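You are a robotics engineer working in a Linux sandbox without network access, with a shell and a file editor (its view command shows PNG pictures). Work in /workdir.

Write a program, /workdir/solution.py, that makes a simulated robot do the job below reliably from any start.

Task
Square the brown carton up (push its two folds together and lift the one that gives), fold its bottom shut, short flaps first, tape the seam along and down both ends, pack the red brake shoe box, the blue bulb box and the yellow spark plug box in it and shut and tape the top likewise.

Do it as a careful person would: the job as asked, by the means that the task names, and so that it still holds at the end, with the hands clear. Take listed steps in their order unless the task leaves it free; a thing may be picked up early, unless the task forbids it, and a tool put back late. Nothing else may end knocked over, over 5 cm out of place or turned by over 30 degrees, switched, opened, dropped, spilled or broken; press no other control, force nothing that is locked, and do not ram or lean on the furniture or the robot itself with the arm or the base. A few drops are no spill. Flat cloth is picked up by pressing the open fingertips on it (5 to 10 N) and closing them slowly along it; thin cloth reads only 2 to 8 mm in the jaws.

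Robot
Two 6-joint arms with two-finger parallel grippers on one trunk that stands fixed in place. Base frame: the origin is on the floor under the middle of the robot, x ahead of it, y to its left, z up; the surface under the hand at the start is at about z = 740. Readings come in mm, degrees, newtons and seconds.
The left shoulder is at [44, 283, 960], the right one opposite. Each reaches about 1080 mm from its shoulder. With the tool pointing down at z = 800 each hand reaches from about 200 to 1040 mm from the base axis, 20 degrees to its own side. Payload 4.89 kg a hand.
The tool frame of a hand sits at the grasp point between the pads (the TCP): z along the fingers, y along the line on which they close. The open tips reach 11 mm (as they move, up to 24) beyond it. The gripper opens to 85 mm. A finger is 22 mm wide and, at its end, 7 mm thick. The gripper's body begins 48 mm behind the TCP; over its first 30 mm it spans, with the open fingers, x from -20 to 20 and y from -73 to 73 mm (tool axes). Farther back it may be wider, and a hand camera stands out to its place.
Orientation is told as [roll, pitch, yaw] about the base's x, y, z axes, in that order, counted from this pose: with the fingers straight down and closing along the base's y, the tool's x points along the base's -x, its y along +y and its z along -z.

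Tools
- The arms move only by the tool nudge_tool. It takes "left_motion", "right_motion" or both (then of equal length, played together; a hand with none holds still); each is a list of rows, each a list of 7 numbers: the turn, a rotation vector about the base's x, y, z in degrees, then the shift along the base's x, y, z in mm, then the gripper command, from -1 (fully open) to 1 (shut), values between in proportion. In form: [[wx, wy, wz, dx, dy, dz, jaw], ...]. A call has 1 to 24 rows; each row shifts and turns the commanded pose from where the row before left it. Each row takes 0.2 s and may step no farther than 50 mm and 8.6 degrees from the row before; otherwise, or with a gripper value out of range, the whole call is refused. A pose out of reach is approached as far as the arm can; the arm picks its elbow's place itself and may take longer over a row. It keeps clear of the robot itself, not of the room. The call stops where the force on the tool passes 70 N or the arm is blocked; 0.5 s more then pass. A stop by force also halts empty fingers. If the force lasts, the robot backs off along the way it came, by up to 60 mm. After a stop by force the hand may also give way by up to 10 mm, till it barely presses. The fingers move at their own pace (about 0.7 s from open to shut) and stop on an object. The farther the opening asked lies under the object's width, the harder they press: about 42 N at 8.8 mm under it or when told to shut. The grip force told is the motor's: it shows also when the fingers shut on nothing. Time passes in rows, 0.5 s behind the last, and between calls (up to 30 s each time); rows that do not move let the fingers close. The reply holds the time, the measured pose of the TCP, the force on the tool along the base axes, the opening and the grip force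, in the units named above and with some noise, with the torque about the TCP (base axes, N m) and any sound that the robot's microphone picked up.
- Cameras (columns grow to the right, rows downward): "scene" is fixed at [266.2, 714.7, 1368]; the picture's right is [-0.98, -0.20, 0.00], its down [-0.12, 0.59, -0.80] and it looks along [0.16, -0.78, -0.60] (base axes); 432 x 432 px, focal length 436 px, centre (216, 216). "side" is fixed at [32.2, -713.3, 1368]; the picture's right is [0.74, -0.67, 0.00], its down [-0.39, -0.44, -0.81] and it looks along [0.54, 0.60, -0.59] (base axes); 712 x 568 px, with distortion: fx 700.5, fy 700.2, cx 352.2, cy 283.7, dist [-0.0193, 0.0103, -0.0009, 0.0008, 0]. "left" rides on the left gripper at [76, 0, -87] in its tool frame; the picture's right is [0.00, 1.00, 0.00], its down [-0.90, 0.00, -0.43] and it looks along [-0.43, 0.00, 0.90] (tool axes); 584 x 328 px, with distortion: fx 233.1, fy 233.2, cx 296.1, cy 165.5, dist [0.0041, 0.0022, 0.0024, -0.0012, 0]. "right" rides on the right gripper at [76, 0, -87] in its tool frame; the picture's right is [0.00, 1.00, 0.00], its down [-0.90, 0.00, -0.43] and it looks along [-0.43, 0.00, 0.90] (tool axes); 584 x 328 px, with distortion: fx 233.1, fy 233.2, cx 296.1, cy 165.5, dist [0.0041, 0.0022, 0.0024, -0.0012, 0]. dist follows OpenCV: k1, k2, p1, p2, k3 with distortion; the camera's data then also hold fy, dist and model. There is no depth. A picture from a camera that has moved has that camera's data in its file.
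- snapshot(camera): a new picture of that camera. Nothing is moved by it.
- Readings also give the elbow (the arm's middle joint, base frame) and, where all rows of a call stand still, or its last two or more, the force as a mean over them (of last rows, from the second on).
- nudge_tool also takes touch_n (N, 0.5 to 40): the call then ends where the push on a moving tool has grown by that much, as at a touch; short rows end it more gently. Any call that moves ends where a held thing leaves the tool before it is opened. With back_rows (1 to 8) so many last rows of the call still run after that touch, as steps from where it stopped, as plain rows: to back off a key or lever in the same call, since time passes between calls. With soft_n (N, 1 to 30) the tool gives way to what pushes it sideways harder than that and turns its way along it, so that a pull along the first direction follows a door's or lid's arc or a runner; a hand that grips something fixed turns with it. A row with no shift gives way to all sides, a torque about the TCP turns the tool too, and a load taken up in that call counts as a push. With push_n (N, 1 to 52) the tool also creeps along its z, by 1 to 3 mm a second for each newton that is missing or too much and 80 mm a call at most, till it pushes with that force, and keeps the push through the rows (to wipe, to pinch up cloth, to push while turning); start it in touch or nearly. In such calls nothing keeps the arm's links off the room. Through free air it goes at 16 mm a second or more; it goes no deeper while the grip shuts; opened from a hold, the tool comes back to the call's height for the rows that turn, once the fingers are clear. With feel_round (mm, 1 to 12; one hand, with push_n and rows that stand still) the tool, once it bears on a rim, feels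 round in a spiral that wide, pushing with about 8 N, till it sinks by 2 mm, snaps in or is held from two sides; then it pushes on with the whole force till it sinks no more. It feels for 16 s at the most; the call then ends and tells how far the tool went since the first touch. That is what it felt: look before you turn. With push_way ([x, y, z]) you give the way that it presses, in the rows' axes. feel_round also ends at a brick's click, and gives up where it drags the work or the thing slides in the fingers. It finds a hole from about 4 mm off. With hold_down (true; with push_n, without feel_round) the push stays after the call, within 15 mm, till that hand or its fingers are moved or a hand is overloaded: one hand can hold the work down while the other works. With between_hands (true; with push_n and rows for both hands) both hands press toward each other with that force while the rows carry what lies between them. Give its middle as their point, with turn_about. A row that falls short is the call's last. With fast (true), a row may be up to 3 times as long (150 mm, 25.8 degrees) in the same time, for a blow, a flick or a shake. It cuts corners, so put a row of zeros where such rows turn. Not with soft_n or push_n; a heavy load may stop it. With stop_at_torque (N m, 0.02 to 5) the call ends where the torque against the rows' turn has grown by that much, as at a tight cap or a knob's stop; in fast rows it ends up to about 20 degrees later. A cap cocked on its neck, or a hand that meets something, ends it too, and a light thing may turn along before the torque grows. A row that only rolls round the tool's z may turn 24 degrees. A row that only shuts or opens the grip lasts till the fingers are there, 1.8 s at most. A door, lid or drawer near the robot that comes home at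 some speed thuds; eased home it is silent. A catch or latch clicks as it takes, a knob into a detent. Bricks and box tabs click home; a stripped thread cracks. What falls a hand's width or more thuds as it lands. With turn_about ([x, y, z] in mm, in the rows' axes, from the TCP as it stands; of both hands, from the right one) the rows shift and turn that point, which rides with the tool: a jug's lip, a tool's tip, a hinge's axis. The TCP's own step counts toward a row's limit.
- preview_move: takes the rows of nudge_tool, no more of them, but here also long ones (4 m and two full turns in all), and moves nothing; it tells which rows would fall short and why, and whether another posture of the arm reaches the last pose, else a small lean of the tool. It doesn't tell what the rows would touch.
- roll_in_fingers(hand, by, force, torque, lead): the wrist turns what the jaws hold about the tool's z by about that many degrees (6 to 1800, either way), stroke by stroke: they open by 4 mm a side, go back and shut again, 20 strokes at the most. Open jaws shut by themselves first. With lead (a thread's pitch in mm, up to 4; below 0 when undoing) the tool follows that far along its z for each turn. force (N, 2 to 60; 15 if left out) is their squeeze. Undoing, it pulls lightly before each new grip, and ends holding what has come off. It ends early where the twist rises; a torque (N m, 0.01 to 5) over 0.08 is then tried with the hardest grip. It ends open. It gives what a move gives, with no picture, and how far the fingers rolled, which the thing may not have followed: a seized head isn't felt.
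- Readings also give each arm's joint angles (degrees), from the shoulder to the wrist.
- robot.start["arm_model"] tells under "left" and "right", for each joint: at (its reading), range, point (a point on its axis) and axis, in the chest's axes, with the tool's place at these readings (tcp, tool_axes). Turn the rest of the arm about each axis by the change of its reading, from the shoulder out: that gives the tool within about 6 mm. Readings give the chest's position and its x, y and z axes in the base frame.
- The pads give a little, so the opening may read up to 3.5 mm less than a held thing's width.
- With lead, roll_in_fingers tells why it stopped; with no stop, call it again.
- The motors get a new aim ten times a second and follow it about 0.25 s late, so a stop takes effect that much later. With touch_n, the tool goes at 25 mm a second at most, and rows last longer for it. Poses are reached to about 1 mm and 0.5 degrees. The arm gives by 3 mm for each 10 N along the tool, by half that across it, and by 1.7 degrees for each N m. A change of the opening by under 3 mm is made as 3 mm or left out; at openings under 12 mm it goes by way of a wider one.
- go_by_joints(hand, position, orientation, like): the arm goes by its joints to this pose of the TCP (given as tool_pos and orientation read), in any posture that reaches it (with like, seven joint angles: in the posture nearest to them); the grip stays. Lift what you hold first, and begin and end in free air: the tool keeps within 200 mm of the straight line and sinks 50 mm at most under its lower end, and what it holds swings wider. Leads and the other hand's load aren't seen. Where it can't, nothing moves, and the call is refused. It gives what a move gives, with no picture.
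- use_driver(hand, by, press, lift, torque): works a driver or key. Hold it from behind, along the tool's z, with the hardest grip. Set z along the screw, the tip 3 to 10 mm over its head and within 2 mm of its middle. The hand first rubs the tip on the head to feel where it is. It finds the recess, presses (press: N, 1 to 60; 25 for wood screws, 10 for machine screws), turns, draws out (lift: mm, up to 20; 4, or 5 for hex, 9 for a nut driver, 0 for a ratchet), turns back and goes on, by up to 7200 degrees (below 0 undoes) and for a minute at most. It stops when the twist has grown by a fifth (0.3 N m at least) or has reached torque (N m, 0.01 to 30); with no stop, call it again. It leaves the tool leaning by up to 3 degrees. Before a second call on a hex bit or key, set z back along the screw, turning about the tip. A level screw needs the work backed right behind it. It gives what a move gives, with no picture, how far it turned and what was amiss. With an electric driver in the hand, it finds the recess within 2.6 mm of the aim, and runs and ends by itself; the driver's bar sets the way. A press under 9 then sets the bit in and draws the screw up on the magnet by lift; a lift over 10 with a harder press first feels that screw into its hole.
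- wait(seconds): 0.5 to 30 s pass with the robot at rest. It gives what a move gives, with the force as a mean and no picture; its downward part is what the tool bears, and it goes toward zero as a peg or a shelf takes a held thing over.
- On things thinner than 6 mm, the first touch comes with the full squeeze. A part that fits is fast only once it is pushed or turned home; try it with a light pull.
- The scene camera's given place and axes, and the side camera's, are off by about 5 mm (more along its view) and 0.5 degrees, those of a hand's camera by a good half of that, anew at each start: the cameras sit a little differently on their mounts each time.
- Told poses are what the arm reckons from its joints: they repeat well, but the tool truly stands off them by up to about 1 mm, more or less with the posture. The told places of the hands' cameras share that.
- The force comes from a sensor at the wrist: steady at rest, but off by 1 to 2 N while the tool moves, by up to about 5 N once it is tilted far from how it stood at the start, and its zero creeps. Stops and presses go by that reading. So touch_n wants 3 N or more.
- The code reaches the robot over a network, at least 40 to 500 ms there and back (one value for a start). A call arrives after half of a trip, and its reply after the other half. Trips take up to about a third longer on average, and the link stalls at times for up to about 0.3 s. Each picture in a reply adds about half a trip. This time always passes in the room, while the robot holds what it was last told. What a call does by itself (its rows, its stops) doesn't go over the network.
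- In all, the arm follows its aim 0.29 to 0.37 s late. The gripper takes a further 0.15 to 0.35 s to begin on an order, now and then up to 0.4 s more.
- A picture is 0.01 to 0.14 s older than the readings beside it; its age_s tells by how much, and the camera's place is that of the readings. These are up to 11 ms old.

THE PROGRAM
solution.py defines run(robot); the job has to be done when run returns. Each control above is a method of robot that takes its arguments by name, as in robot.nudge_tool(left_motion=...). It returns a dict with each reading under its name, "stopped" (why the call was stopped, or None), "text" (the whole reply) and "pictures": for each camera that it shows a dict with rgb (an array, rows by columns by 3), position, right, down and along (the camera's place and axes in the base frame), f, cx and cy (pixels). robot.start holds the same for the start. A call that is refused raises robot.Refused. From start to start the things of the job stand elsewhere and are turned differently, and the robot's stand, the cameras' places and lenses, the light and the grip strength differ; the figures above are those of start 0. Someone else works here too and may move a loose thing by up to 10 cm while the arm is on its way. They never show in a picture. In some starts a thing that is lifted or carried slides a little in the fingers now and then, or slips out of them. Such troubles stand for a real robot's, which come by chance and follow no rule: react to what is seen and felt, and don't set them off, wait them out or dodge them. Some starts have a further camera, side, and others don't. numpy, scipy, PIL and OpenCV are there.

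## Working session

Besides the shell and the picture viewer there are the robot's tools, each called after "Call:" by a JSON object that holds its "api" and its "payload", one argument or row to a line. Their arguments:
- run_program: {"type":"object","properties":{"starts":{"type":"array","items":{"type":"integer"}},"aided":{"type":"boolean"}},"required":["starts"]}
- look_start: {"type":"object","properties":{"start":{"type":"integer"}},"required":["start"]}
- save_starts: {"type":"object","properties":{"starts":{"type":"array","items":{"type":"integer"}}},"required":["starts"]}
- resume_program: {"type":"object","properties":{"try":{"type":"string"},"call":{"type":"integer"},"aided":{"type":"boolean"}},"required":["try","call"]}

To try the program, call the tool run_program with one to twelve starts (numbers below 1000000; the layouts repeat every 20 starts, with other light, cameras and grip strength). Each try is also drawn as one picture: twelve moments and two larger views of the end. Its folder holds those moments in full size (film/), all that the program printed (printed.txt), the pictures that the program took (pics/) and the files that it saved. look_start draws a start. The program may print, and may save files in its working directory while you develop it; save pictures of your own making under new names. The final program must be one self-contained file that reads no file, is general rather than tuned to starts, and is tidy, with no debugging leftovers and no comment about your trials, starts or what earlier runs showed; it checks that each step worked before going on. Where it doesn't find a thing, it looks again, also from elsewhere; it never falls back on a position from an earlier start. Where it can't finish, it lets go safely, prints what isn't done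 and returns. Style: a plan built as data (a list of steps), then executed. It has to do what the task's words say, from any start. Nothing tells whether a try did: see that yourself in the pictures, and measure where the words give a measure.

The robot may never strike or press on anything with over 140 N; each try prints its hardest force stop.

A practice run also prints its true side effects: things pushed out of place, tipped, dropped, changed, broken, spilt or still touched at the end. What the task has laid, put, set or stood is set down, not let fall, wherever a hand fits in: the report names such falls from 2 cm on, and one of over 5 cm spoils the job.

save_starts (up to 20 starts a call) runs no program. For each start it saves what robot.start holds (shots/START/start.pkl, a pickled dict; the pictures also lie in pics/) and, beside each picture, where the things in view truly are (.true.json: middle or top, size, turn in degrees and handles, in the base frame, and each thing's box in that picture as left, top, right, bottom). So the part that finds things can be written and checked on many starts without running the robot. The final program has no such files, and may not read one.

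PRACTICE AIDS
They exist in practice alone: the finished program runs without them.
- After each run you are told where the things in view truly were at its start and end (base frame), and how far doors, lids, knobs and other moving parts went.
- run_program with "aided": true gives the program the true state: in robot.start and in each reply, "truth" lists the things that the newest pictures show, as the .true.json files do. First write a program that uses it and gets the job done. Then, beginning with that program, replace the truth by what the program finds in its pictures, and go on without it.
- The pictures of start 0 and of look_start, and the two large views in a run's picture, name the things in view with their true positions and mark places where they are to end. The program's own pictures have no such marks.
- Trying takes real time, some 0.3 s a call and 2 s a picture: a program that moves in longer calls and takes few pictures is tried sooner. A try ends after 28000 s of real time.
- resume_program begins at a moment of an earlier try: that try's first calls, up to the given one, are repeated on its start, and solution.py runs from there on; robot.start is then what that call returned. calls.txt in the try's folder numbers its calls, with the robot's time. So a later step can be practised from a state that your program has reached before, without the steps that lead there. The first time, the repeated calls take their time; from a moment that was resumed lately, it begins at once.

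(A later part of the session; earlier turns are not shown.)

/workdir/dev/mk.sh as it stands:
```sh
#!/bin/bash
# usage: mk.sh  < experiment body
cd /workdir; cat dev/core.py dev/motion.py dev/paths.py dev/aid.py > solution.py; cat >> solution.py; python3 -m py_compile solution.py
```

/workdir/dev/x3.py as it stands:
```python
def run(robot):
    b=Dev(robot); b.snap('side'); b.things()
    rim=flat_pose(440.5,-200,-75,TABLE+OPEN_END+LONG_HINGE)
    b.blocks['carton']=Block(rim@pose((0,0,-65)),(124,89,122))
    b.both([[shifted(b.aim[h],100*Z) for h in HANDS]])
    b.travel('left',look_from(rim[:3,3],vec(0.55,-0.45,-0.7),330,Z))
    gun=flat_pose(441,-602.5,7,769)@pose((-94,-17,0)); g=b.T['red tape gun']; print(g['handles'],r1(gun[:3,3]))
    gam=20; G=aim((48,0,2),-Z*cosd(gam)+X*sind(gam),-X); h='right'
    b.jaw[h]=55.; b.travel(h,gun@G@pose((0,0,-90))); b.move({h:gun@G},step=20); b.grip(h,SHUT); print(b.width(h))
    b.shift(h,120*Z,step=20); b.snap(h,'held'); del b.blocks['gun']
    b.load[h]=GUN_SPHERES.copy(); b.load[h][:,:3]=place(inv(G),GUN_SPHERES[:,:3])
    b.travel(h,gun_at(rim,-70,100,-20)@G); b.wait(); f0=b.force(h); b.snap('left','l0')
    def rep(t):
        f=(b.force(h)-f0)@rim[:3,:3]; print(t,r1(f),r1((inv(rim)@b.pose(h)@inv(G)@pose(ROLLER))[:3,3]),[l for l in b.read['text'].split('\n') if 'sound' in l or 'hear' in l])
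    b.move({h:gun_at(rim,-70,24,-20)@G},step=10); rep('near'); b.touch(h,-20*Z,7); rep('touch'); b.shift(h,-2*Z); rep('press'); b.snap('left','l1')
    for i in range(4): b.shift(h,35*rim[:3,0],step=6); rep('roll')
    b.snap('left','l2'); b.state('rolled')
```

Call:
{"api": "resume_program", "payload": {
  "try": "021_start14",
  "call": 69,
  "aided": true
}}

```text
start 14: the program crashed; ended at 152 s after 5 calls; force stops 0; side effects: none; picture: runs/022_start14/film.png
truly, at the start (base frame, mm): brown carton middle [433.0, -199.0, 742.0], turned -92.0 degrees; red brake shoe box middle [424.0, 138.0, 776.0], turned 115.0 degrees; brown carton inside top [388.0, -197.0, 828.0], turned -92.0 degrees; blue bulb box middle [508.0, 170.0, 780.0], turned 111.0 degrees; yellow spark plug box middle [587.0, 201.0, 771.0], turned 108.0 degrees; spares board middle [508.0, 170.0, 749.0], turned 111.0 degrees; brown carton back top flap middle [520.0, -372.0, 752.0], turned to 0.0 degrees (shut 90.0, open 0.0); brown carton right top flap middle [515.0, -407.0, 745.0], turned to -0.0 degrees (shut 90.0, open 0.0); brown carton back wall middle [426.0, -368.0, 752.0], turned to 178.0 degrees (shut 90.0, open 0.0); brown carton right wall middle [425.0, -404.0, 745.0], turned to 2.0 degrees (shut 90.0, open 0.0); brown carton front top flap middle [526.0, -202.0, 742.0], turned to 0.0 degrees (shut 90.0, open 0.0); brown carton left top flap middle [524.0, -167.0, 749.0], turned to 0.0 degrees (shut 90.0, open 0.0); water tub middle [816.0, 250.0, 767.0], turned -90.0 degrees; brown carton left wall middle [434.0, -163.0, 749.0], turned to 2.0 degrees (shut 90.0, open 0.0); brown carton back bottom flap middle [333.0, -365.0, 752.0], turned to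 0.0 degrees (shut 90.0, open 0.0); brown carton right bottom flap middle [335.0, -400.0, 745.0], turned to -0.0 degrees (shut 90.0, open 0.0)
truly, at the end (base frame, mm): brown carton middle [356.0, -221.0, 876.0], turned -75.0 degrees; red brake shoe box middle [424.0, 138.0, 776.0], turned 115.0 degrees; blue bulb box middle [508.0, 170.0, 780.0], turned 111.0 degrees; yellow spark plug box middle [587.0, 201.0, 771.0], turned 108.0 degrees; brown carton front bottom flap middle [390.0, -212.0, 953.0], turned to 53.1 degrees (shut 90.0, open 0.0); brown carton left bottom flap middle [419.0, -124.0, 924.0], turned to 88.8 degrees (shut 90.0, open 0.0); brown carton back bottom flap middle [491.0, -188.0, 953.0], turned to 53.1 degrees (shut 90.0, open 0.0); brown carton left wall middle [409.0, -82.0, 876.0], turned to 89.1 degrees (shut 90.0, open 0.0); brown carton right bottom flap middle [461.0, -276.0, 924.0], turned to 88.9 degrees (shut 90.0, open 0.0); brown carton right wall middle [472.0, -318.0, 876.0], turned to 89.1 degrees (shut 90.0, open 0.0); brown carton back wall middle [525.0, -179.0, 876.0], turned to 90.9 degrees (shut 90.0, open 0.0); brown carton left top flap middle [409.0, -82.0, 787.0], turned to -0.0 degrees (shut 90.0, open 0.0); brown carton front top flap middle [357.0, -221.0, 783.0], turned to 0.6 degrees (shut 90.0, open 0.0); brown carton right top flap middle [472.0, -318.0, 787.0], turned to -0.0 degrees (shut 90.0, open 0.0)
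truly, parts that move: brown carton back top flap turns from 90 (shut) to 0 (open) degrees: 0 at the start, 0 to 0.6 on the way, 0.3 at the end; brown carton right top flap turns from 90 (shut) to 0 (open) degrees: -0 at the start, -0 to -0 on the way, -0 at the end; brown carton back wall turns from 90 (shut) to 0 (open) degrees: 178 at the start, 90 to 178 on the way, 90.9 at the end; brown carton right wall turns from 90 (shut) to 0 (open) degrees: 2 at the start, 2 to 90 on the way, 89.1 at the end; brown carton front top flap turns from 90 (shut) to 0 (open) degrees: 0 at the start, 0 to 0.7 on the way, 0.6 at the end; brown carton left top flap turns from 90 (shut) to 0 (open) degrees: 0 at the start, 0 to 0 on the way, -0 at the end; brown carton left wall turns from 90 (shut) to 0 (open) degrees: 2 at the start, 2 to 90 on the way, 89.1 at the end; brown carton back bottom flap turns from 90 (shut) to 0 (open) degrees: 0 at the start, 0 to 90.3 on the way, 53.1 at the end
Traceback (most recent call last):
  File "solution.py", line 474, in run
    gun=flat_pose(441,-602.5,7,769)@pose((-94,-17,0)); g=b.T['red tape gun']; print(g['handles'],r1(gun[:3,3]))
                                                         ~~~^^^^^^^^^^^^^^^^
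KeyError: 'red tape gun'
```

```bash
cd /workdir && sed -i "s/; g=b.T\['red tape gun'\]; print(g\['handles'\],r1(gun\[:3,3\]))//; s/; del b.blocks\['gun'\]/; b.blocks.pop('gun',0)/" dev/x3.py && sed -i "s/^    rim=flat_pose(440.5/    b.blocks['leaflet']=Block(flat_pose(880,-274,-84,873),(210,75,133))\n&/" dev/x3.py && dev/mk.sh < dev/x3.py
```

```text
(no output)
```

Call:
{"api": "resume_program", "payload": {
  "try": "021_start14",
  "call": 69,
  "aided": true
}}

```text
start 14: the program ran to its end; ended at 190 s after 26 calls; force stops 0; side effects: parcel gun is still touched; picture: runs/023_start14/film.png
truly, at the start (base frame, mm): brown carton middle [433.0, -199.0, 742.0], turned -92.0 degrees; red brake shoe box middle [424.0, 138.0, 776.0], turned 115.0 degrees; brown carton inside top [388.0, -197.0, 828.0], turned -92.0 degrees; blue bulb box middle [508.0, 170.0, 780.0], turned 111.0 degrees; yellow spark plug box middle [587.0, 201.0, 771.0], turned 108.0 degrees; spares board middle [508.0, 170.0, 749.0], turned 111.0 degrees; brown carton back top flap middle [520.0, -372.0, 752.0], turned to 0.0 degrees (shut 90.0, open 0.0); brown carton right top flap middle [515.0, -407.0, 745.0], turned to -0.0 degrees (shut 90.0, open 0.0); brown carton back wall middle [426.0, -368.0, 752.0], turned to 178.0 degrees (shut 90.0, open 0.0); brown carton right wall middle [425.0, -404.0, 745.0], turned to 2.0 degrees (shut 90.0, open 0.0); brown carton front top flap middle [526.0, -202.0, 742.0], turned to 0.0 degrees (shut 90.0, open 0.0); brown carton left top flap middle [524.0, -167.0, 749.0], turned to 0.0 degrees (shut 90.0, open 0.0); water tub middle [816.0, 250.0, 767.0], turned -90.0 degrees; brown carton left wall middle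 [434.0, -163.0, 749.0], turned to 2.0 degrees (shut 90.0, open 0.0); brown carton back bottom flap middle [333.0, -365.0, 752.0], turned to 0.0 degrees (shut 90.0, open 0.0); brown carton right bottom flap middle [335.0, -400.0, 745.0], turned to -0.0 degrees (shut 90.0, open 0.0)
truly, at the end (base frame, mm): brown carton middle [356.0, -222.0, 876.0], turned -75.0 degrees; red brake shoe box middle [424.0, 138.0, 776.0], turned 115.0 degrees; brown carton inside top [440.0, -199.0, 921.0], turned -75.0 degrees; blue bulb box middle [508.0, 170.0, 780.0], turned 111.0 degrees; yellow spark plug box middle [587.0, 201.0, 771.0], turned 108.0 degrees; red tape gun middle [444.0, -267.0, 1087.0], turned 152.0 degrees; brown carton left bottom flap middle [419.0, -124.0, 923.0], turned to 90.0 degrees (shut 90.0, open 0.0); brown carton front bottom flap middle [398.0, -210.0, 927.0], turned to 90.3 degrees (shut 90.0, open 0.0); brown carton right bottom flap middle [461.0, -276.0, 923.0], turned to 90.0 degrees (shut 90.0, open 0.0); brown carton back bottom flap middle [491.0, -188.0, 953.0], turned to 53.1 degrees (shut 90.0, open 0.0); brown carton left wall middle [409.0, -82.0, 876.0], turned to 89.1 degrees (shut 90.0, open 0.0); brown carton right wall middle [472.0, -318.0, 876.0], turned to 89.1 degrees (shut 90.0, open 0.0); brown carton back wall middle [524.0, -179.0, 876.0], turned to 90.9 degrees (shut 90.0, open 0.0); brown carton left top flap middle [409.0, -82.0, 787.0], turned to -0.0 degrees (shut 90.0, open 0.0); brown carton front top flap middle [357.0, -221.0, 783.0], turned to 0.9 degrees (shut 90.0, open 0.0); brown carton right top flap middle [472.0, -318.0, 786.0], turned to -0.0 degrees (shut 90.0, open 0.0)
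truly, parts that move: brown carton back top flap turns from 90 (shut) to 0 (open) degrees: 0 at the start, 0 to 0.3 on the way, 0 at the end; brown carton right top flap turns from 90 (shut) to 0 (open) degrees: -0 at the start, -0 to -0 on the way, -0 at the end; brown carton back wall turns from 90 (shut) to 0 (open) degrees: 178 at the start, 90.9 to 178 on the way, 90.9 at the end; brown carton right wall turns from 90 (shut) to 0 (open) degrees: 2 at the start, 2 to 89.1 on the way, 89.1 at the end; brown carton front top flap turns from 90 (shut) to 0 (open) degrees: 0 at the start, 0 to 0.9 on the way, 0.9 at the end; brown carton left top flap turns from 90 (shut) to 0 (open) degrees: 0 at the start, 0 to 0 on the way, -0 at the end; brown carton left wall turns from 90 (shut) to 0 (open) degrees: 2 at the start, 2 to 89.1 on the way, 89.1 at the end; brown carton back bottom flap turns from 90 (shut) to 0 (open) degrees: 0 at the start, 0 to 53.1 on the way, 53.1 at the end
22.0
near [-0.9, -1.3, 3.5] [-71.4, -2.3, 24.8] []
touch [-0.2, -0.4, 5.2] [-71.6, -1.7, 10.4] []
press [0.1, 0.8, 8.9] [-71.6, -1.9, 9.9] []
roll [-0.9, -0.4, 7.5] [-38.9, -1.5, 9.9] []
roll [-1.0, -0.3, 8.3] [-4.4, -2.0, 10.0] []
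roll [-1.6, 0.0, 8.7] [31.3, -2.0, 9.9] []
roll [-1.5, 0.1, 8.7] [64.9, -1.6, 10.2] []
rolled t=189 [356.0, -222.0, 876.0] -75.0 90  {'fbf': 90, 'bbf': 53, 'bw': 91, 'lbf': 90, 'rbf': 90, 'rw': 89, 'ftf': 1, 'rtf': 0, 'lw': 89, 'ltf': 0} F [4.1, -1.3, 2.1] [-6.8, 1.7, 6.0]
```

```bash
cd /workdir; ls; ls dev; ls runs/023_start14; cat runs/023_start14/calls.txt | tail -40; cat dev/x3.py
```

```text
__pycache__
dev
pics
runs
shots
solution.py
start0
aid.py
core.py
crop.py
e_over.py
e_tape.py
geo.py
lib.py
lib0.py
mk.sh
mont.py
motion.py
paths.py
tab.py
truth.pkl
x1.py
x2.py
x3.py
calls.txt
film
film.png
held.json
held.png
l0.json
l0.png
l1.json
l1.png
l2.json
l2.png
pics
printed.txt
rolled.json
rolled.png
solution.py
56 114.5 s nudge_tool
57 115.9 s nudge_tool
58 119.4 s nudge_tool
59 119.7 s snapshot
60 122.4 s nudge_tool
61 122.7 s snapshot
62 124.2 s wait
63 126.0 s nudge_tool
64 127.7 s nudge_tool
65 128.1 s snapshot
66 132.5 s nudge_tool
67 138.3 s wait
68 140.0 s nudge_tool
69 141.8 s nudge_tool
70 142.1 s snapshot
71 143.9 s nudge_tool
72 146.5 s nudge_tool
73 150.1 s nudge_tool
74 152.2 s nudge_tool
75 153.6 s nudge_tool
76 157.4 s nudge_tool
77 159.4 s nudge_tool
78 161.8 s nudge_tool
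79 164.1 s nudge_tool
80 164.4 s snapshot
81 166.0 s nudge_tool
82 170.4 s nudge_tool
83 171.8 s nudge_tool
84 173.2 s wait
85 173.6 s snapshot
86 176.3 s nudge_tool
87 178.4 s nudge_tool
88 179.6 s nudge_tool
89 179.8 s snapshot
90 182.2 s nudge_tool
91 184.4 s nudge_tool
92 186.6 s nudge_tool
93 188.7 s nudge_tool
94 189.1 s snapshot
95 189.5 s snapshot
def run(robot):
    b=Dev(robot); b.snap('side'); b.things()
    b.blocks['leaflet']=Block(flat_pose(880,-274,-84,873),(210,75,133))
    rim=flat_pose(440.5,-200,-75,TABLE+OPEN_END+LONG_HINGE)
    b.blocks['carton']=Block(rim@pose((0,0,-65)),(124,89,122))
    b.both([[shifted(b.aim[h],100*Z) for h in HANDS]])
    b.travel('left',look_from(rim[:3,3],vec(0.55,-0.45,-0.7),330,Z))
    gun=flat_pose(441,-602.5,7,769)@pose((-94,-17,0))
    gam=20; G=aim((48,0,2),-Z*cosd(gam)+X*sind(gam),-X); h='right'
    b.jaw[h]=55.; b.travel(h,gun@G@pose((0,0,-90))); b.move({h:gun@G},step=20); b.grip(h,SHUT); print(b.width(h))
    b.shift(h,120*Z,step=20); b.snap(h,'held'); b.blocks.pop('gun',0)
    b.load[h]=GUN_SPHERES.copy(); b.load[h][:,:3]=place(inv(G),GUN_SPHERES[:,:3])
    b.travel(h,gun_at(rim,-70,100,-20)@G); b.wait(); f0=b.force(h); b.snap('left','l0')
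    def rep(t):
        f=(b.force(h)-f0)@rim[:3,:3]; print(t,r1(f),r1((inv(rim)@b.pose(h)@inv(G)@pose(ROLLER))[:3,3]),[l for l in b.read['text'].split('\n') if 'sound' in l or 'hear' in l])
    b.move({h:gun_at(rim,-70,24,-20)@G},step=10); rep('near'); b.touch(h,-20*Z,7); rep('touch'); b.shift(h,-2*Z); rep('press'); b.snap('left','l1')
    for i in range(4): b.shift(h,35*rim[:3,0],step=6); rep('roll')
    b.snap('left','l2'); b.state('rolled')
```

```bash
cd /workdir; cat dev/core.py
```

```text
import cv2
import numpy as np
from scipy import ndimage, optimize
from scipy.spatial.transform import Rotation

X, Y, Z = np.eye(3)
HANDS = ('left', 'right')
OTHER = {'left': 'right', 'right': 'left'}
TABLE = 740.0


# ---------------------------------------------------------------- geometry

def vec(*v):
    return np.array(v, float)


def unit(v):
    v = np.asarray(v, float)
    return v / np.linalg.norm(v, axis=-1, keepdims=True)


def sind(a):
    return np.sin(np.radians(a))


def cosd(a):
    return np.cos(np.radians(a))


def wrap(a, mid=0.0, period=360.0):
    return (a - mid + period / 2) % period - period / 2 + mid


def heading(a):
    return vec(cosd(a), sind(a), 0)


def bearing(v):
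    return np.degrees(np.arctan2(v[1], v[0]))


def cross(a, b):
    return a[..., [1, 2, 0]] * b[..., [2, 0, 1]] - a[..., [2, 0, 1]] * b[..., [1, 2, 0]]


def rot(axis, degrees):
    x, y, z = unit(axis)
    K = np.array([[0, -z, y], [z, 0, -x], [-y, x, 0]])
    return np.eye(3) + sind(degrees) * K + (1 - cosd(degrees)) * K @ K


def pose(p=(0, 0, 0), R=np.eye(3)):
    T = np.eye(4)
    T[:3, :3], T[:3, 3] = R, p
    return T


def flat_pose(x, y, yaw, z=TABLE):
    return pose((x, y, z), rot(Z, yaw))


def aim(p, z, x):
    """The pose at p with its z along z and its x as near as can be to x."""
    z = unit(z)
    x = unit(x - z * (x @ z))
    return pose(p, np.column_stack([x, cross(z, x), z]))


def shifted(T, d):
    return pose(T[:3, 3] + d, T[:3, :3])


def place(T, points):
    return np.asarray(points, float) @ T[:3, :3].T + T[:3, 3]


def inv(T):
    return np.linalg.inv(T)


def turn_between(A, B):
    return Rotation.from_matrix(B[:3, :3] @ A[:3, :3].T).as_rotvec(degrees=True)


def blend(A, B, t):
    R = Rotation.from_rotvec(turn_between(A, B) * t, degrees=True).as_matrix()
    return pose(A[:3, 3] + (B[:3, 3] - A[:3, 3]) * t, R @ A[:3, :3])


def apart(A, B):
    """Distance in mm and angle in degrees between two poses."""
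    return np.linalg.norm(A[:3, 3] - B[:3, 3]), np.linalg.norm(turn_between(A, B))


def yaw_of(T):
    return bearing(T[:3, 0])


# ---------------------------------------------------------------- the arms

SHOULDER = vec(60, -420, 960)
UPPER_ARM, FOREARM, SIDE_STEP, WRIST, HAND = 425.0, 392.0, 134.0, 100.0, 242.0
JOINT_RANGE = np.array([[-160, 160], [-88, 105], [14, 158], [-60, 266], [16, 150], [-170, 170]], float)
MIRROR = np.diag([1.0, -1.0, 1.0, 1.0])
LENS = pose((76, 0, -87), rot(Y, -25.53))


def joints_for(hand, T):
    """Joint angles (elbow up) for an array of tool poses; nan where out of reach."""
    T = MIRROR @ T @ MIRROR if hand == 'left' else np.asarray(T)
    x, z = T[..., :3, 0], T[..., :3, 2]
    w = T[..., :3, 3] - HAND * z - SHOULDER
    with np.errstate(invalid='ignore', divide='ignore'):
        q1 = np.arctan2(w[..., 1], w[..., 0]) - np.arcsin(SIDE_STEP / np.hypot(w[..., 0], w[..., 1]))
        out = np.stack([np.cos(q1), np.sin(q1), 0 * q1], -1)
        side = cross(Z, out)
        q5 = np.arccos((z * side).sum(-1))
        d = unit(cross(z, side))
        far, high = ((w - WRIST * d) * out).sum(-1), (w - WRIST * d)[..., 2]
        q3 = np.arccos((far ** 2 + high ** 2 - UPPER_ARM ** 2 - FOREARM ** 2) / (2 * UPPER_ARM * FOREARM))
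        q2 = np.arctan2(far, high) - np.arctan2(FOREARM * np.sin(q3), UPPER_ARM + FOREARM * np.cos(q3))
        q4 = q2 + q3 + np.arctan2(d[..., 2], (d * out).sum(-1))
        q6 = np.arctan2((cross(x, d) * z).sum(-1), -(d * x).sum(-1))
    return wrap(np.degrees(np.stack([q1, q2, q3, q4, q5, q6], -1)), JOINT_RANGE.mean(1))


def skeleton(hand, q):
    """The tool poses and the link spheres (centres, radii) for an array of joint angles."""
    q1, q2, q3, q4, q5, q6 = np.radians(q).T[:, :, None]
    out = np.cos(q1) * X + np.sin(q1) * Y
    side = cross(Z, out)
    elbow = SHOULDER + UPPER_ARM * (np.sin(q2) * out + np.cos(q2) * Z)
    wrist = elbow + FOREARM * (np.sin(q2 + q3) * out + np.cos(q2 + q3) * Z)
    d = np.cos(q2 + q3 - q4) * out - np.sin(q2 + q3 - q4) * Z
    z = np.cos(q5) * side + np.sin(q5) * cross(side, d)
    x = -np.cos(q6) * d - np.sin(q6) * cross(z, d)
    knee = wrist + SIDE_STEP * side
    hub = knee + WRIST * d
    T = np.tile(np.eye(4), (len(q), 1, 1))
    T[:, :3] = np.stack([x, cross(z, x), z, hub + HAND * z], -1)
    foot = SHOULDER + 0 * out
    links = [(foot - 100 * Z, foot + 20 * Z, 66, 2), (foot + 138 * side, elbow + 138 * side, 62, 7),
             (elbow + 70 * side, elbow + 20 * side, 60, 2), (elbow + 7 * side, wrist + 7 * side, 46, 8),
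             (wrist - 8 * side, knee, 43, 4), (knee - 18 * d, hub, 43, 3), (hub - 16 * z, hub + 135 * z, 43, 5)]
    centres = np.stack([a + (b - a) * t for a, b, _, n in links for t in np.linspace(0, 1, n)], 1)
    radii = np.concatenate([[r] * n for _, _, r, n in links])
    if hand == 'left':
        return MIRROR @ T @ MIRROR, centres * vec(1, -1, 1), radii
    return T, centres, radii


def tip_length(width):
    """How far the fingertips reach beyond the TCP at an opening."""
    return np.sqrt(56.8 ** 2 - (width / 2 - 5.44) ** 2) - 32.2


def hand_spheres(width):
    """Rows of x, y, z, radius in the tool frame: palm, knuckles, camera and cable box."""
    y = 24 + width / 3
    return np.array([(0, 0, -66, 24), (0, y, -56, 20), (0, -y, -56, 20), (0, 28, -82, 22), (0, -28, -82, 22),
                     (84, 0, -100, 26), (52, 0, -122, 18), (-48, 0, -110, 22)], float)


def finger_spheres(width):
    tip = tip_length(width)
    return np.array([(0, s * (width / 2 + y), tip - back, r) for s in (-1, 1)
                     for y, back, r in ((3, 9, 9), (5, 28, 11), (13, 48, 14))], float)


class Block:
    """A box-shaped obstacle: the pose of its middle and its half sizes."""

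    def __init__(self, T, half):
        self.T, self.half = T, np.asarray(half, float)

    def distance(self, points):
        d = np.abs((points - self.T[:3, 3]) @ self.T[:3, :3]) - self.half
        return np.linalg.norm(np.maximum(d, 0), axis=-1) + np.minimum(d.max(-1), 0)


TRUNK = {'plate': Block(pose((25, 0, 700)), (140, 572, 97)),
         'mast': Block(pose((-87, 0, 1150)), (32, 32, 360)),
         'head': Block(pose((-40, 0, 1520)), (60, 125, 60))}
TABLE_TOP = Block(pose((700, 0, TABLE - 100)), (540, 1200, 100))


def arm_spheres(hand, q, extra):
    """Link spheres followed by the spheres `extra`, which ride on the tool."""
    T, centres, radii = skeleton(hand, q)
    riding = np.einsum('nij,kj->nki', T[:, :3, :3], extra[:, :3]) + T[:, None, :3, 3]
    return np.concatenate([centres, riding], 1), np.concatenate([radii, extra[:, 3]])


def gap(a, b):
    """The least gap between two sets of spheres, for each moment."""
    d = np.linalg.norm(a[0][:, :, None] - b[0][:, None], axis=-1) - a[1][:, None] - b[1]
    return d.min((1, 2))


def clearances(hand, q, extra, blocks):
    """For each row of joint angles, the room in mm to each block, to the arm itself and to the joints' stops."""
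    centres, radii = arm_spheres(hand, q, extra)
    room = {name: (b.distance(centres[:, 3:]) - radii[3:]).min(1) for name, b in {**TRUNK, **blocks}.items()}

    def part(first, last=None):
        return centres[:, first:last], radii[first:last]

    room['itself'] = np.minimum(gap(part(0, 8), part(19)), gap(part(9, 19), part(29))) + 12
    room['joints'] = 20 + 10 * np.minimum(q - JOINT_RANGE[:, 0], JOINT_RANGE[:, 1] - q).min(1)
    room['reach'] = np.where(np.isnan(q).any(1), -999.0, 999.0)
    return {name: np.nan_to_num(r, nan=-998.0) for name, r in room.items()}
```

```bash
cd /workdir; cat dev/motion.py dev/paths.py dev/aid.py dev/mk.sh
```

```text
# ---------------------------------------------------------------- moving

class Trouble(Exception):
    """A step did not work out."""


DOWN = np.diag([-1.0, 1.0, -1.0])
SHUT, WIDE = 0.0, 85.0


class Arms:
    """The two arms: their commanded poses, their readings, and moves that keep clear of the known things."""

    def __init__(self, robot):
        self.robot, self.read = robot, dict(robot.start)
        self.aim = {h: self.pose(h) for h in HANDS}
        self.jaw = {h: SHUT if self.read[h + '_finger_force'] > 10 else min(self.width(h), WIDE) for h in HANDS}
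        self.load = {h: np.zeros((0, 4)) for h in HANDS}
        self.blocks = {'table': TABLE_TOP}
        self.random = np.random.default_rng(0)

    def pose(self, hand):
        R = Rotation.from_euler('xyz', self.read[hand + '_orientation'], degrees=True).as_matrix()
        return pose(self.read[hand + '_tool_pos'], R @ DOWN)

    def force(self, hand):
        return np.array(self.read[hand + '_wrist_force'], float)

    def torque(self, hand):
        return np.array(self.read[hand + '_wrist_torque'], float)

    def width(self, hand):
        return self.read[hand + '_grip_width']

    def wait(self, seconds=0.5):
        self.read.update(self.robot.wait(seconds=seconds))

    def run(self, paths, step=45.0, turn=8.0, **options):
        """Play the hands' lists of poses together. False if the robot stopped early."""
        paths = {h: [p] if np.ndim(p) == 2 else list(p) for h, p in paths.items()}
        at, moments = {h: self.aim[h] for h in paths}, []
        for goals in zip(*paths.values()):
            goals = dict(zip(paths, goals))
            n = int(max(np.ceil(np.max(np.divide(apart(at[h], goals[h]), (step, turn))) - 1e-6) for h in paths))
            n = max(n, 1)
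            moments += [{h: blend(at[h], goals[h], (i + 1) / n) for h in paths} for i in range(n)]
            at = goals
        while moments:
            rows = {h: [] for h in paths}
            for moment in moments[:24]:
                for h, T in moment.items():
                    row = [*turn_between(self.aim[h], T), *(T - self.aim[h])[:3, 3], 1 - 2 * self.jaw[h] / WIDE]
                    rows[h].append([float(x) for x in row])
                    self.aim[h] = T
            self.read.update(self.robot.nudge_tool(**{h + '_motion': r for h, r in rows.items()}, **options))
            if 'out of reach' in self.read['text']:
                self.read['stopped'] = self.read['stopped'] or 'a pose was out of reach'
            stopped = self.read['stopped']
            if not stopped:
                moments = moments[24:]
                continue
            self.aim.update({h: self.pose(h) for h in paths})
            if 'held thing' not in stopped or any(len(self.load[h]) for h in paths):
                return False
            # Empty fingers have merely parted from what they were pushing: go on from here.
            done = np.argmin([sum(sum(apart(self.aim[h], m[h])) for h in paths) for m in moments[:24]])
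            return self.run({h: [m[h] for m in moments[done:]] for h in paths}, step, turn, **options)
        return True

    def move(self, paths, **options):
        if not self.run(paths, **options):
            raise Trouble('a move was stopped: ' + self.read['stopped'])

    def shift(self, hand, d, **options):
        self.move({hand: shifted(self.aim[hand], d)}, **options)

    def touch(self, hand, d, newtons=3.0, step=4.0):
        """Go by d till something is felt. True if it was."""
        return not self.run({hand: shifted(self.aim[hand], d)}, step=step, touch_n=newtons)

    def grip(self, hand, width):
        self.jaw[hand] = width
        self.move({hand: self.aim[hand]})

    def spheres(self, hand, fingers=True):
        width = max(self.jaw[hand], self.width(hand))
        return np.vstack([hand_spheres(width)] + ([finger_spheres(width), self.load[hand]] if fingers else []))

    def room(self, hand, q):
        """Clearances of one arm at these joint angles, with the other arm where it is."""
        room = clearances(hand, q, self.spheres(hand), self.blocks)
        other = OTHER[hand]
        still = arm_spheres(other, joints_for(other, self.aim[other][None]), self.spheres(other))
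        room['arm'] = np.nan_to_num(gap(arm_spheres(hand, q, self.spheres(hand)), still), nan=999.0)
        return np.array(list(room.values()))

    def travel(self, hand, goal, margin=30.0):
        """Take a hand to a pose along a way that keeps clear of everything known."""
        ends = joints_for(hand, np.array([self.aim[hand], goal]))
        if np.isnan(ends).any():
            raise Trouble('a pose is out of reach of the %s hand' % hand)
        at_ends = self.room(hand, ends) - 4

        def line(a, b, fine):
            return np.linspace(a, b, int(np.abs((b - a) * (1.6, 1.6, 1.2, 0.8, 0.8, 0.5)).max() / fine) + 2)

        def free(a, b):
            q = line(a, b, 3.0)
            away = np.abs(q[:, None] - ends).max(-1).T
            need = np.minimum(margin, (at_ends[:, :, None] + 0.8 * away).min(1))
            return (self.room(hand, q) >= need).all()

        way = self.find_way(hand, ends, free)
        for a, b in zip(way, way[1:]):
            self.move({hand: self.thin(skeleton(hand, line(a, b, 1.0))[0])})

    def find_way(self, hand, ends, free):
        """Corners of a free way in joint space: straight, over the top, or by two growing trees."""
        start, goal = ends
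        lifted = [joints_for(hand, np.array([shifted(T, up * Z) for T in skeleton(hand, ends)[0]]))
                  for up in (70, 150, 250)]
        ways = [[start, goal]] + [[start, *q[part], goal] for q in lifted if not np.isnan(q).any()
                                  for part in ([0], [1], [0, 1])]
        for way in ways:
            if all(free(a, b) for a, b in zip(way, way[1:])):
                return way
        trees = [[[start]], [[goal]]]
        for i in range(1500):
            grown, other = trees[i % 2], trees[1 - i % 2]
            target = start + (goal - start) * self.random.random() + self.random.normal(0, 20 + i / 40, 6)
            branch = min(grown, key=lambda b: np.linalg.norm(b[-1] - target))
            tip = branch[-1] + (target - branch[-1]) * min(1, 25 / np.linalg.norm(target - branch[-1]))
            if not free(branch[-1], tip):
                continue
            grown.append(branch + [tip])
            nearest = min(other, key=lambda b: np.linalg.norm(b[-1] - tip))
            if free(nearest[-1], tip):
                way = (grown[-1] + nearest[::-1])[::-1 if i % 2 else 1]
                short = [0]
                while short[-1] < len(way) - 1:
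                    k = short[-1]
                    short.append(next(j for j in range(len(way) - 1, k, -1) if j == k + 1 or free(way[k], way[j])))
                return [way[k] for k in short]
        raise Trouble('no free way for the %s hand' % hand)

    @staticmethod
    def thin(poses):
        """As few of these closely spaced poses as one row each allows."""
        kept = [poses[0]]
        for T, following in zip(poses[1:], poses[2:]):
            distance, angle = apart(kept[-1], following)
            if distance > 44 or angle > 7.9:
                kept.append(T)
        return kept[1:] + [poses[-1]]


# ---------------------------------------------------------------- the carton and the gun

CARD = 3.5
LONG, SHORT, FLAP = 240.0, 170.0, 85.0
LONG_HINGE, SHORT_HINGE = 50.5, 47.0
OPEN_END, SHUT_END = LONG_HINGE + FLAP, LONG_HINGE + CARD
ROLLER, ROLLER_RADIUS = vec(239.2, -35.5, 0), 12.5
GUN_GRIP = aim((55, 0, 2), -Z, X)
GUN_SPHERES = np.array([(-42, 0, 0, 20), (-10, 0, 0, 20), (22, 0, 0, 20), (134, 25, 0, 60), (195, -15, 0, 34),
                        (228, -28, 16, 20), (228, -28, -16, 20)], float)


def fingertips(point, outward, lean, width, up=Z):
    """The hand leaning from `up` toward `outward`, camera outside, the inner edge of both tips at `point`."""
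    T = aim(point, -up * cosd(lean) - outward * sind(lean), outward)
    return T @ pose((11, 0, -tip_length(width)))


def squaring_hands(angle):
    """Hand poses at the low fold and at the rising fold, in the frame of the carton's lower long wall.

    On its way up the second hand turns so that one finger comes to bear on the top wall: from there on it
    holds the carton by itself."""
    lean = np.clip(angle - 65, 0, 30)
    squeeze = np.interp(angle, (8, 15, 25), (16, 8, 0))
    rise = 22 * sind(lean)
    low = vec(-121 + squeeze + rise * cosd(angle) - np.interp(angle, (20, 70), (0, 3)), 0, 1 + rise)
    tilt, twist = np.interp(angle, (40, 68), (0, 26)), np.interp(angle, (68, 88), (0, 60))
    depth = np.interp(angle, (0, 30, 70, 86, 92, 110, 135), (15, 22, 20, 20, 25, 25, 23.5))
    height = max(1, 2 * CARD + SHORT * sind(angle) - depth)
    at_corner = SHORT * cosd(angle) + CARD * sind(angle) - (depth - CARD) * sind(tilt) * sind(twist)
    on_wall = ((height - CARD) * cosd(angle) + CARD) / sind(angle) if angle > 60 else at_corner
    high = vec(120 + max(at_corner, on_wall) - squeeze, 22 - 18 * sind(tilt), height)
    turned = pose(high, rot(Z, -twist) @ rot(X, -tilt)) @ fingertips(vec(0, -25, 0), X, 0, 50)
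    return fingertips(low, -X, lean, 60), turned


def clamp_hands(C, tilt, gap_mm):
    """Hand poses on the two end walls of a carton whose middle is at C, tilted about its length."""
    along = C[:3, 0]
    up = rot(along, tilt) @ Z
    return [fingertips(C[:3, 3] + s * along * (LONG / 2 + CARD + gap_mm), s * along, 30, 70, up) for s in (-1, 1)]


def flap_hands(rim, long_flaps, angle, gap_mm=0.0):
    """Hand poses on two facing flaps folded in by `angle`; `rim` is the middle of the long flaps' hinges."""
    axis, half, height = (Y, SHORT / 2, 0) if long_flaps else (X, LONG / 2, SHORT_HINGE - LONG_HINGE)
    radius = 60.0
    lean = np.interp(angle, (0, 60), (12, 24)) if long_flaps else np.interp(angle, (90, 135), (18, 12))
    out = half - radius * sind(angle) + (CARD + gap_mm) * cosd(angle)
    up = height + radius * cosd(angle) + (CARD + gap_mm) * sind(angle)
    return [rim @ fingertips(s * out * axis + up * Z, s * axis, lean, 50) for s in (-1, 1)]


def gun_at(rim, along, up, lean):
    """The gun's pose with its roller's axis at (along, up) from the rim's middle, rolling toward the rim's +x."""
    head = -Z * cosd(lean) + X * sind(lean)
    return rim @ aim(vec(along, 0, up), Y, head) @ pose(-ROLLER)


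def look_from(target, direction, distance, up):
    """The tool pose that puts its camera `distance` from a target, looking along `direction`."""
    return aim(target - unit(direction) * distance, direction, up) @ inv(LENS)


# ---------------------------------------------------------------- practice helpers
import json
def r1(v,n=1): return np.round(v,n).tolist()
class Dev(Arms):
    def __init__(s,robot):
        super().__init__(robot); s.T={}; s.take(robot.start)
    def take(s,r):
        for t in r.get('truth',[]) or []: s.T[t['name'].replace('brown carton ','')]=t
        s.seen=[t['name'].replace('brown carton ','') for t in r.get('truth',[]) or []]
    def snap(s,c,name=None):
        r=s.robot.snapshot(camera=c); s.take(r); pic=r['pictures'][c]
        if name:
            cv2.imwrite(name+'.png',pic['rgb'][:,:,::-1])
            json.dump({**{k:(v.tolist() if isinstance(v,np.ndarray) else v) for k,v in pic.items() if k!='rgb'},'truth':r.get('truth'),'read':{k:v for k,v in s.read.items() if k.startswith(('left_','right_'))}},open(name+'.json','w'))
        return pic
    def state(s,tag,cam='side'):
        s.snap(cam,tag); c=s.T.get('brown carton',{})
        print(tag,'t=%.0f'%s.read['t'],c.get('centre'),c.get('yaw'),c.get('tilt'),'' if 'brown carton' in s.seen else 'old',{''.join(w[0] for w in n.split()):round(t['now']) for n,t in s.T.items() if 'now' in t and n in s.seen},'F',r1(s.force('left')),r1(s.force('right')))
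    def things(s):
        for n,k in (('spares board','board'),('red tape gun','gun'),('carton leaflet','leaflet'),('water tub','tub')):
            if n in s.T:
                t=s.T[n]; half=np.array(t['size'])/2
                if k=='board': half[2]=31
                s.blocks[k]=Block(flat_pose(*t['centre'][:2],t['yaw'],TABLE+half[2]),half)
    def both(s,pair,**k): s.move({'left':[p[0] for p in pair],'right':[p[1] for p in pair]},**k)
    def run(s,paths,*a,**k):
        ok=super().run(paths,*a,**k)
        e={h:r1(apart(s.aim[h],s.pose(h))) for h in paths}
        if max(max(d[0]/10,d[1]/5) for d in e.values())>1 or s.verbose:
            print('   OFF t=%.0f'%s.read['t'],e,[l[:300] for l in s.read['text'].split('\n') if not l.startswith(('left_','right_','t:','chest'))])
        return ok
    verbose=False
#!/bin/bash
# usage: mk.sh  < experiment body
cd /workdir; cat dev/core.py dev/motion.py dev/paths.py dev/aid.py > solution.py; cat >> solution.py; python3 -m py_compile solution.py
```

```bash
cd /workdir; cat runs/023_start14/printed.txt; python3 dev/mont.py /tmp/m.png 2 700 runs/023_start14/{held,l0,l1,l2}.png; cat dev/mont.py
```

```text
22.0
near [-0.9, -1.3, 3.5] [-71.4, -2.3, 24.8] []
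touch [-0.2, -0.4, 5.2] [-71.6, -1.7, 10.4] []
press [0.1, 0.8, 8.9] [-71.6, -1.9, 9.9] []
roll [-0.9, -0.4, 7.5] [-38.9, -1.5, 9.9] []
roll [-1.0, -0.3, 8.3] [-4.4, -2.0, 10.0] []
roll [-1.6, 0.0, 8.7] [31.3, -2.0, 9.9] []
roll [-1.5, 0.1, 8.7] [64.9, -1.6, 10.2] []
rolled t=189 [356.0, -222.0, 876.0] -75.0 90  {'fbf': 90, 'bbf': 53, 'bw': 91, 'lbf': 90, 'rbf': 90, 'rw': 89, 'ftf': 1, 'rtf': 0, 'lw': 89, 'ltf': 0} F [4.1, -1.3, 2.1] [-6.8, 1.7, 6.0]
import sys,cv2,numpy as np
def mont(files,cols,out,w=None,labels=None):
    ims=[cv2.imread(f) for f in files]
    if w: ims=[cv2.resize(i,(w,int(i.shape[0]*w/i.shape[1])),interpolation=cv2.INTER_AREA if w<i.shape[1] else cv2.INTER_CUBIC) for i in ims]
    H=max(i.shape[0] for i in ims);W=max(i.shape[1] for i in ims)
    rows=(len(ims)+cols-1)//cols
    M=np.zeros((rows*H,cols*W,3),np.uint8)
    for k,i in enumerate(ims):
        r,c=divmod(k,cols); M[r*H:r*H+i.shape[0],c*W:c*W+i.shape[1]]=i
        cv2.putText(M,(labels[k] if labels else files[k][-24:]),(c*W+3,r*H+14),0,0.45,(0,255,255),1)
    cv2.imwrite(out,M)
if __name__=='__main__':
    mont(sys.argv[4:],int(sys.argv[2]),sys.argv[1],int(sys.argv[3]) or None)
```

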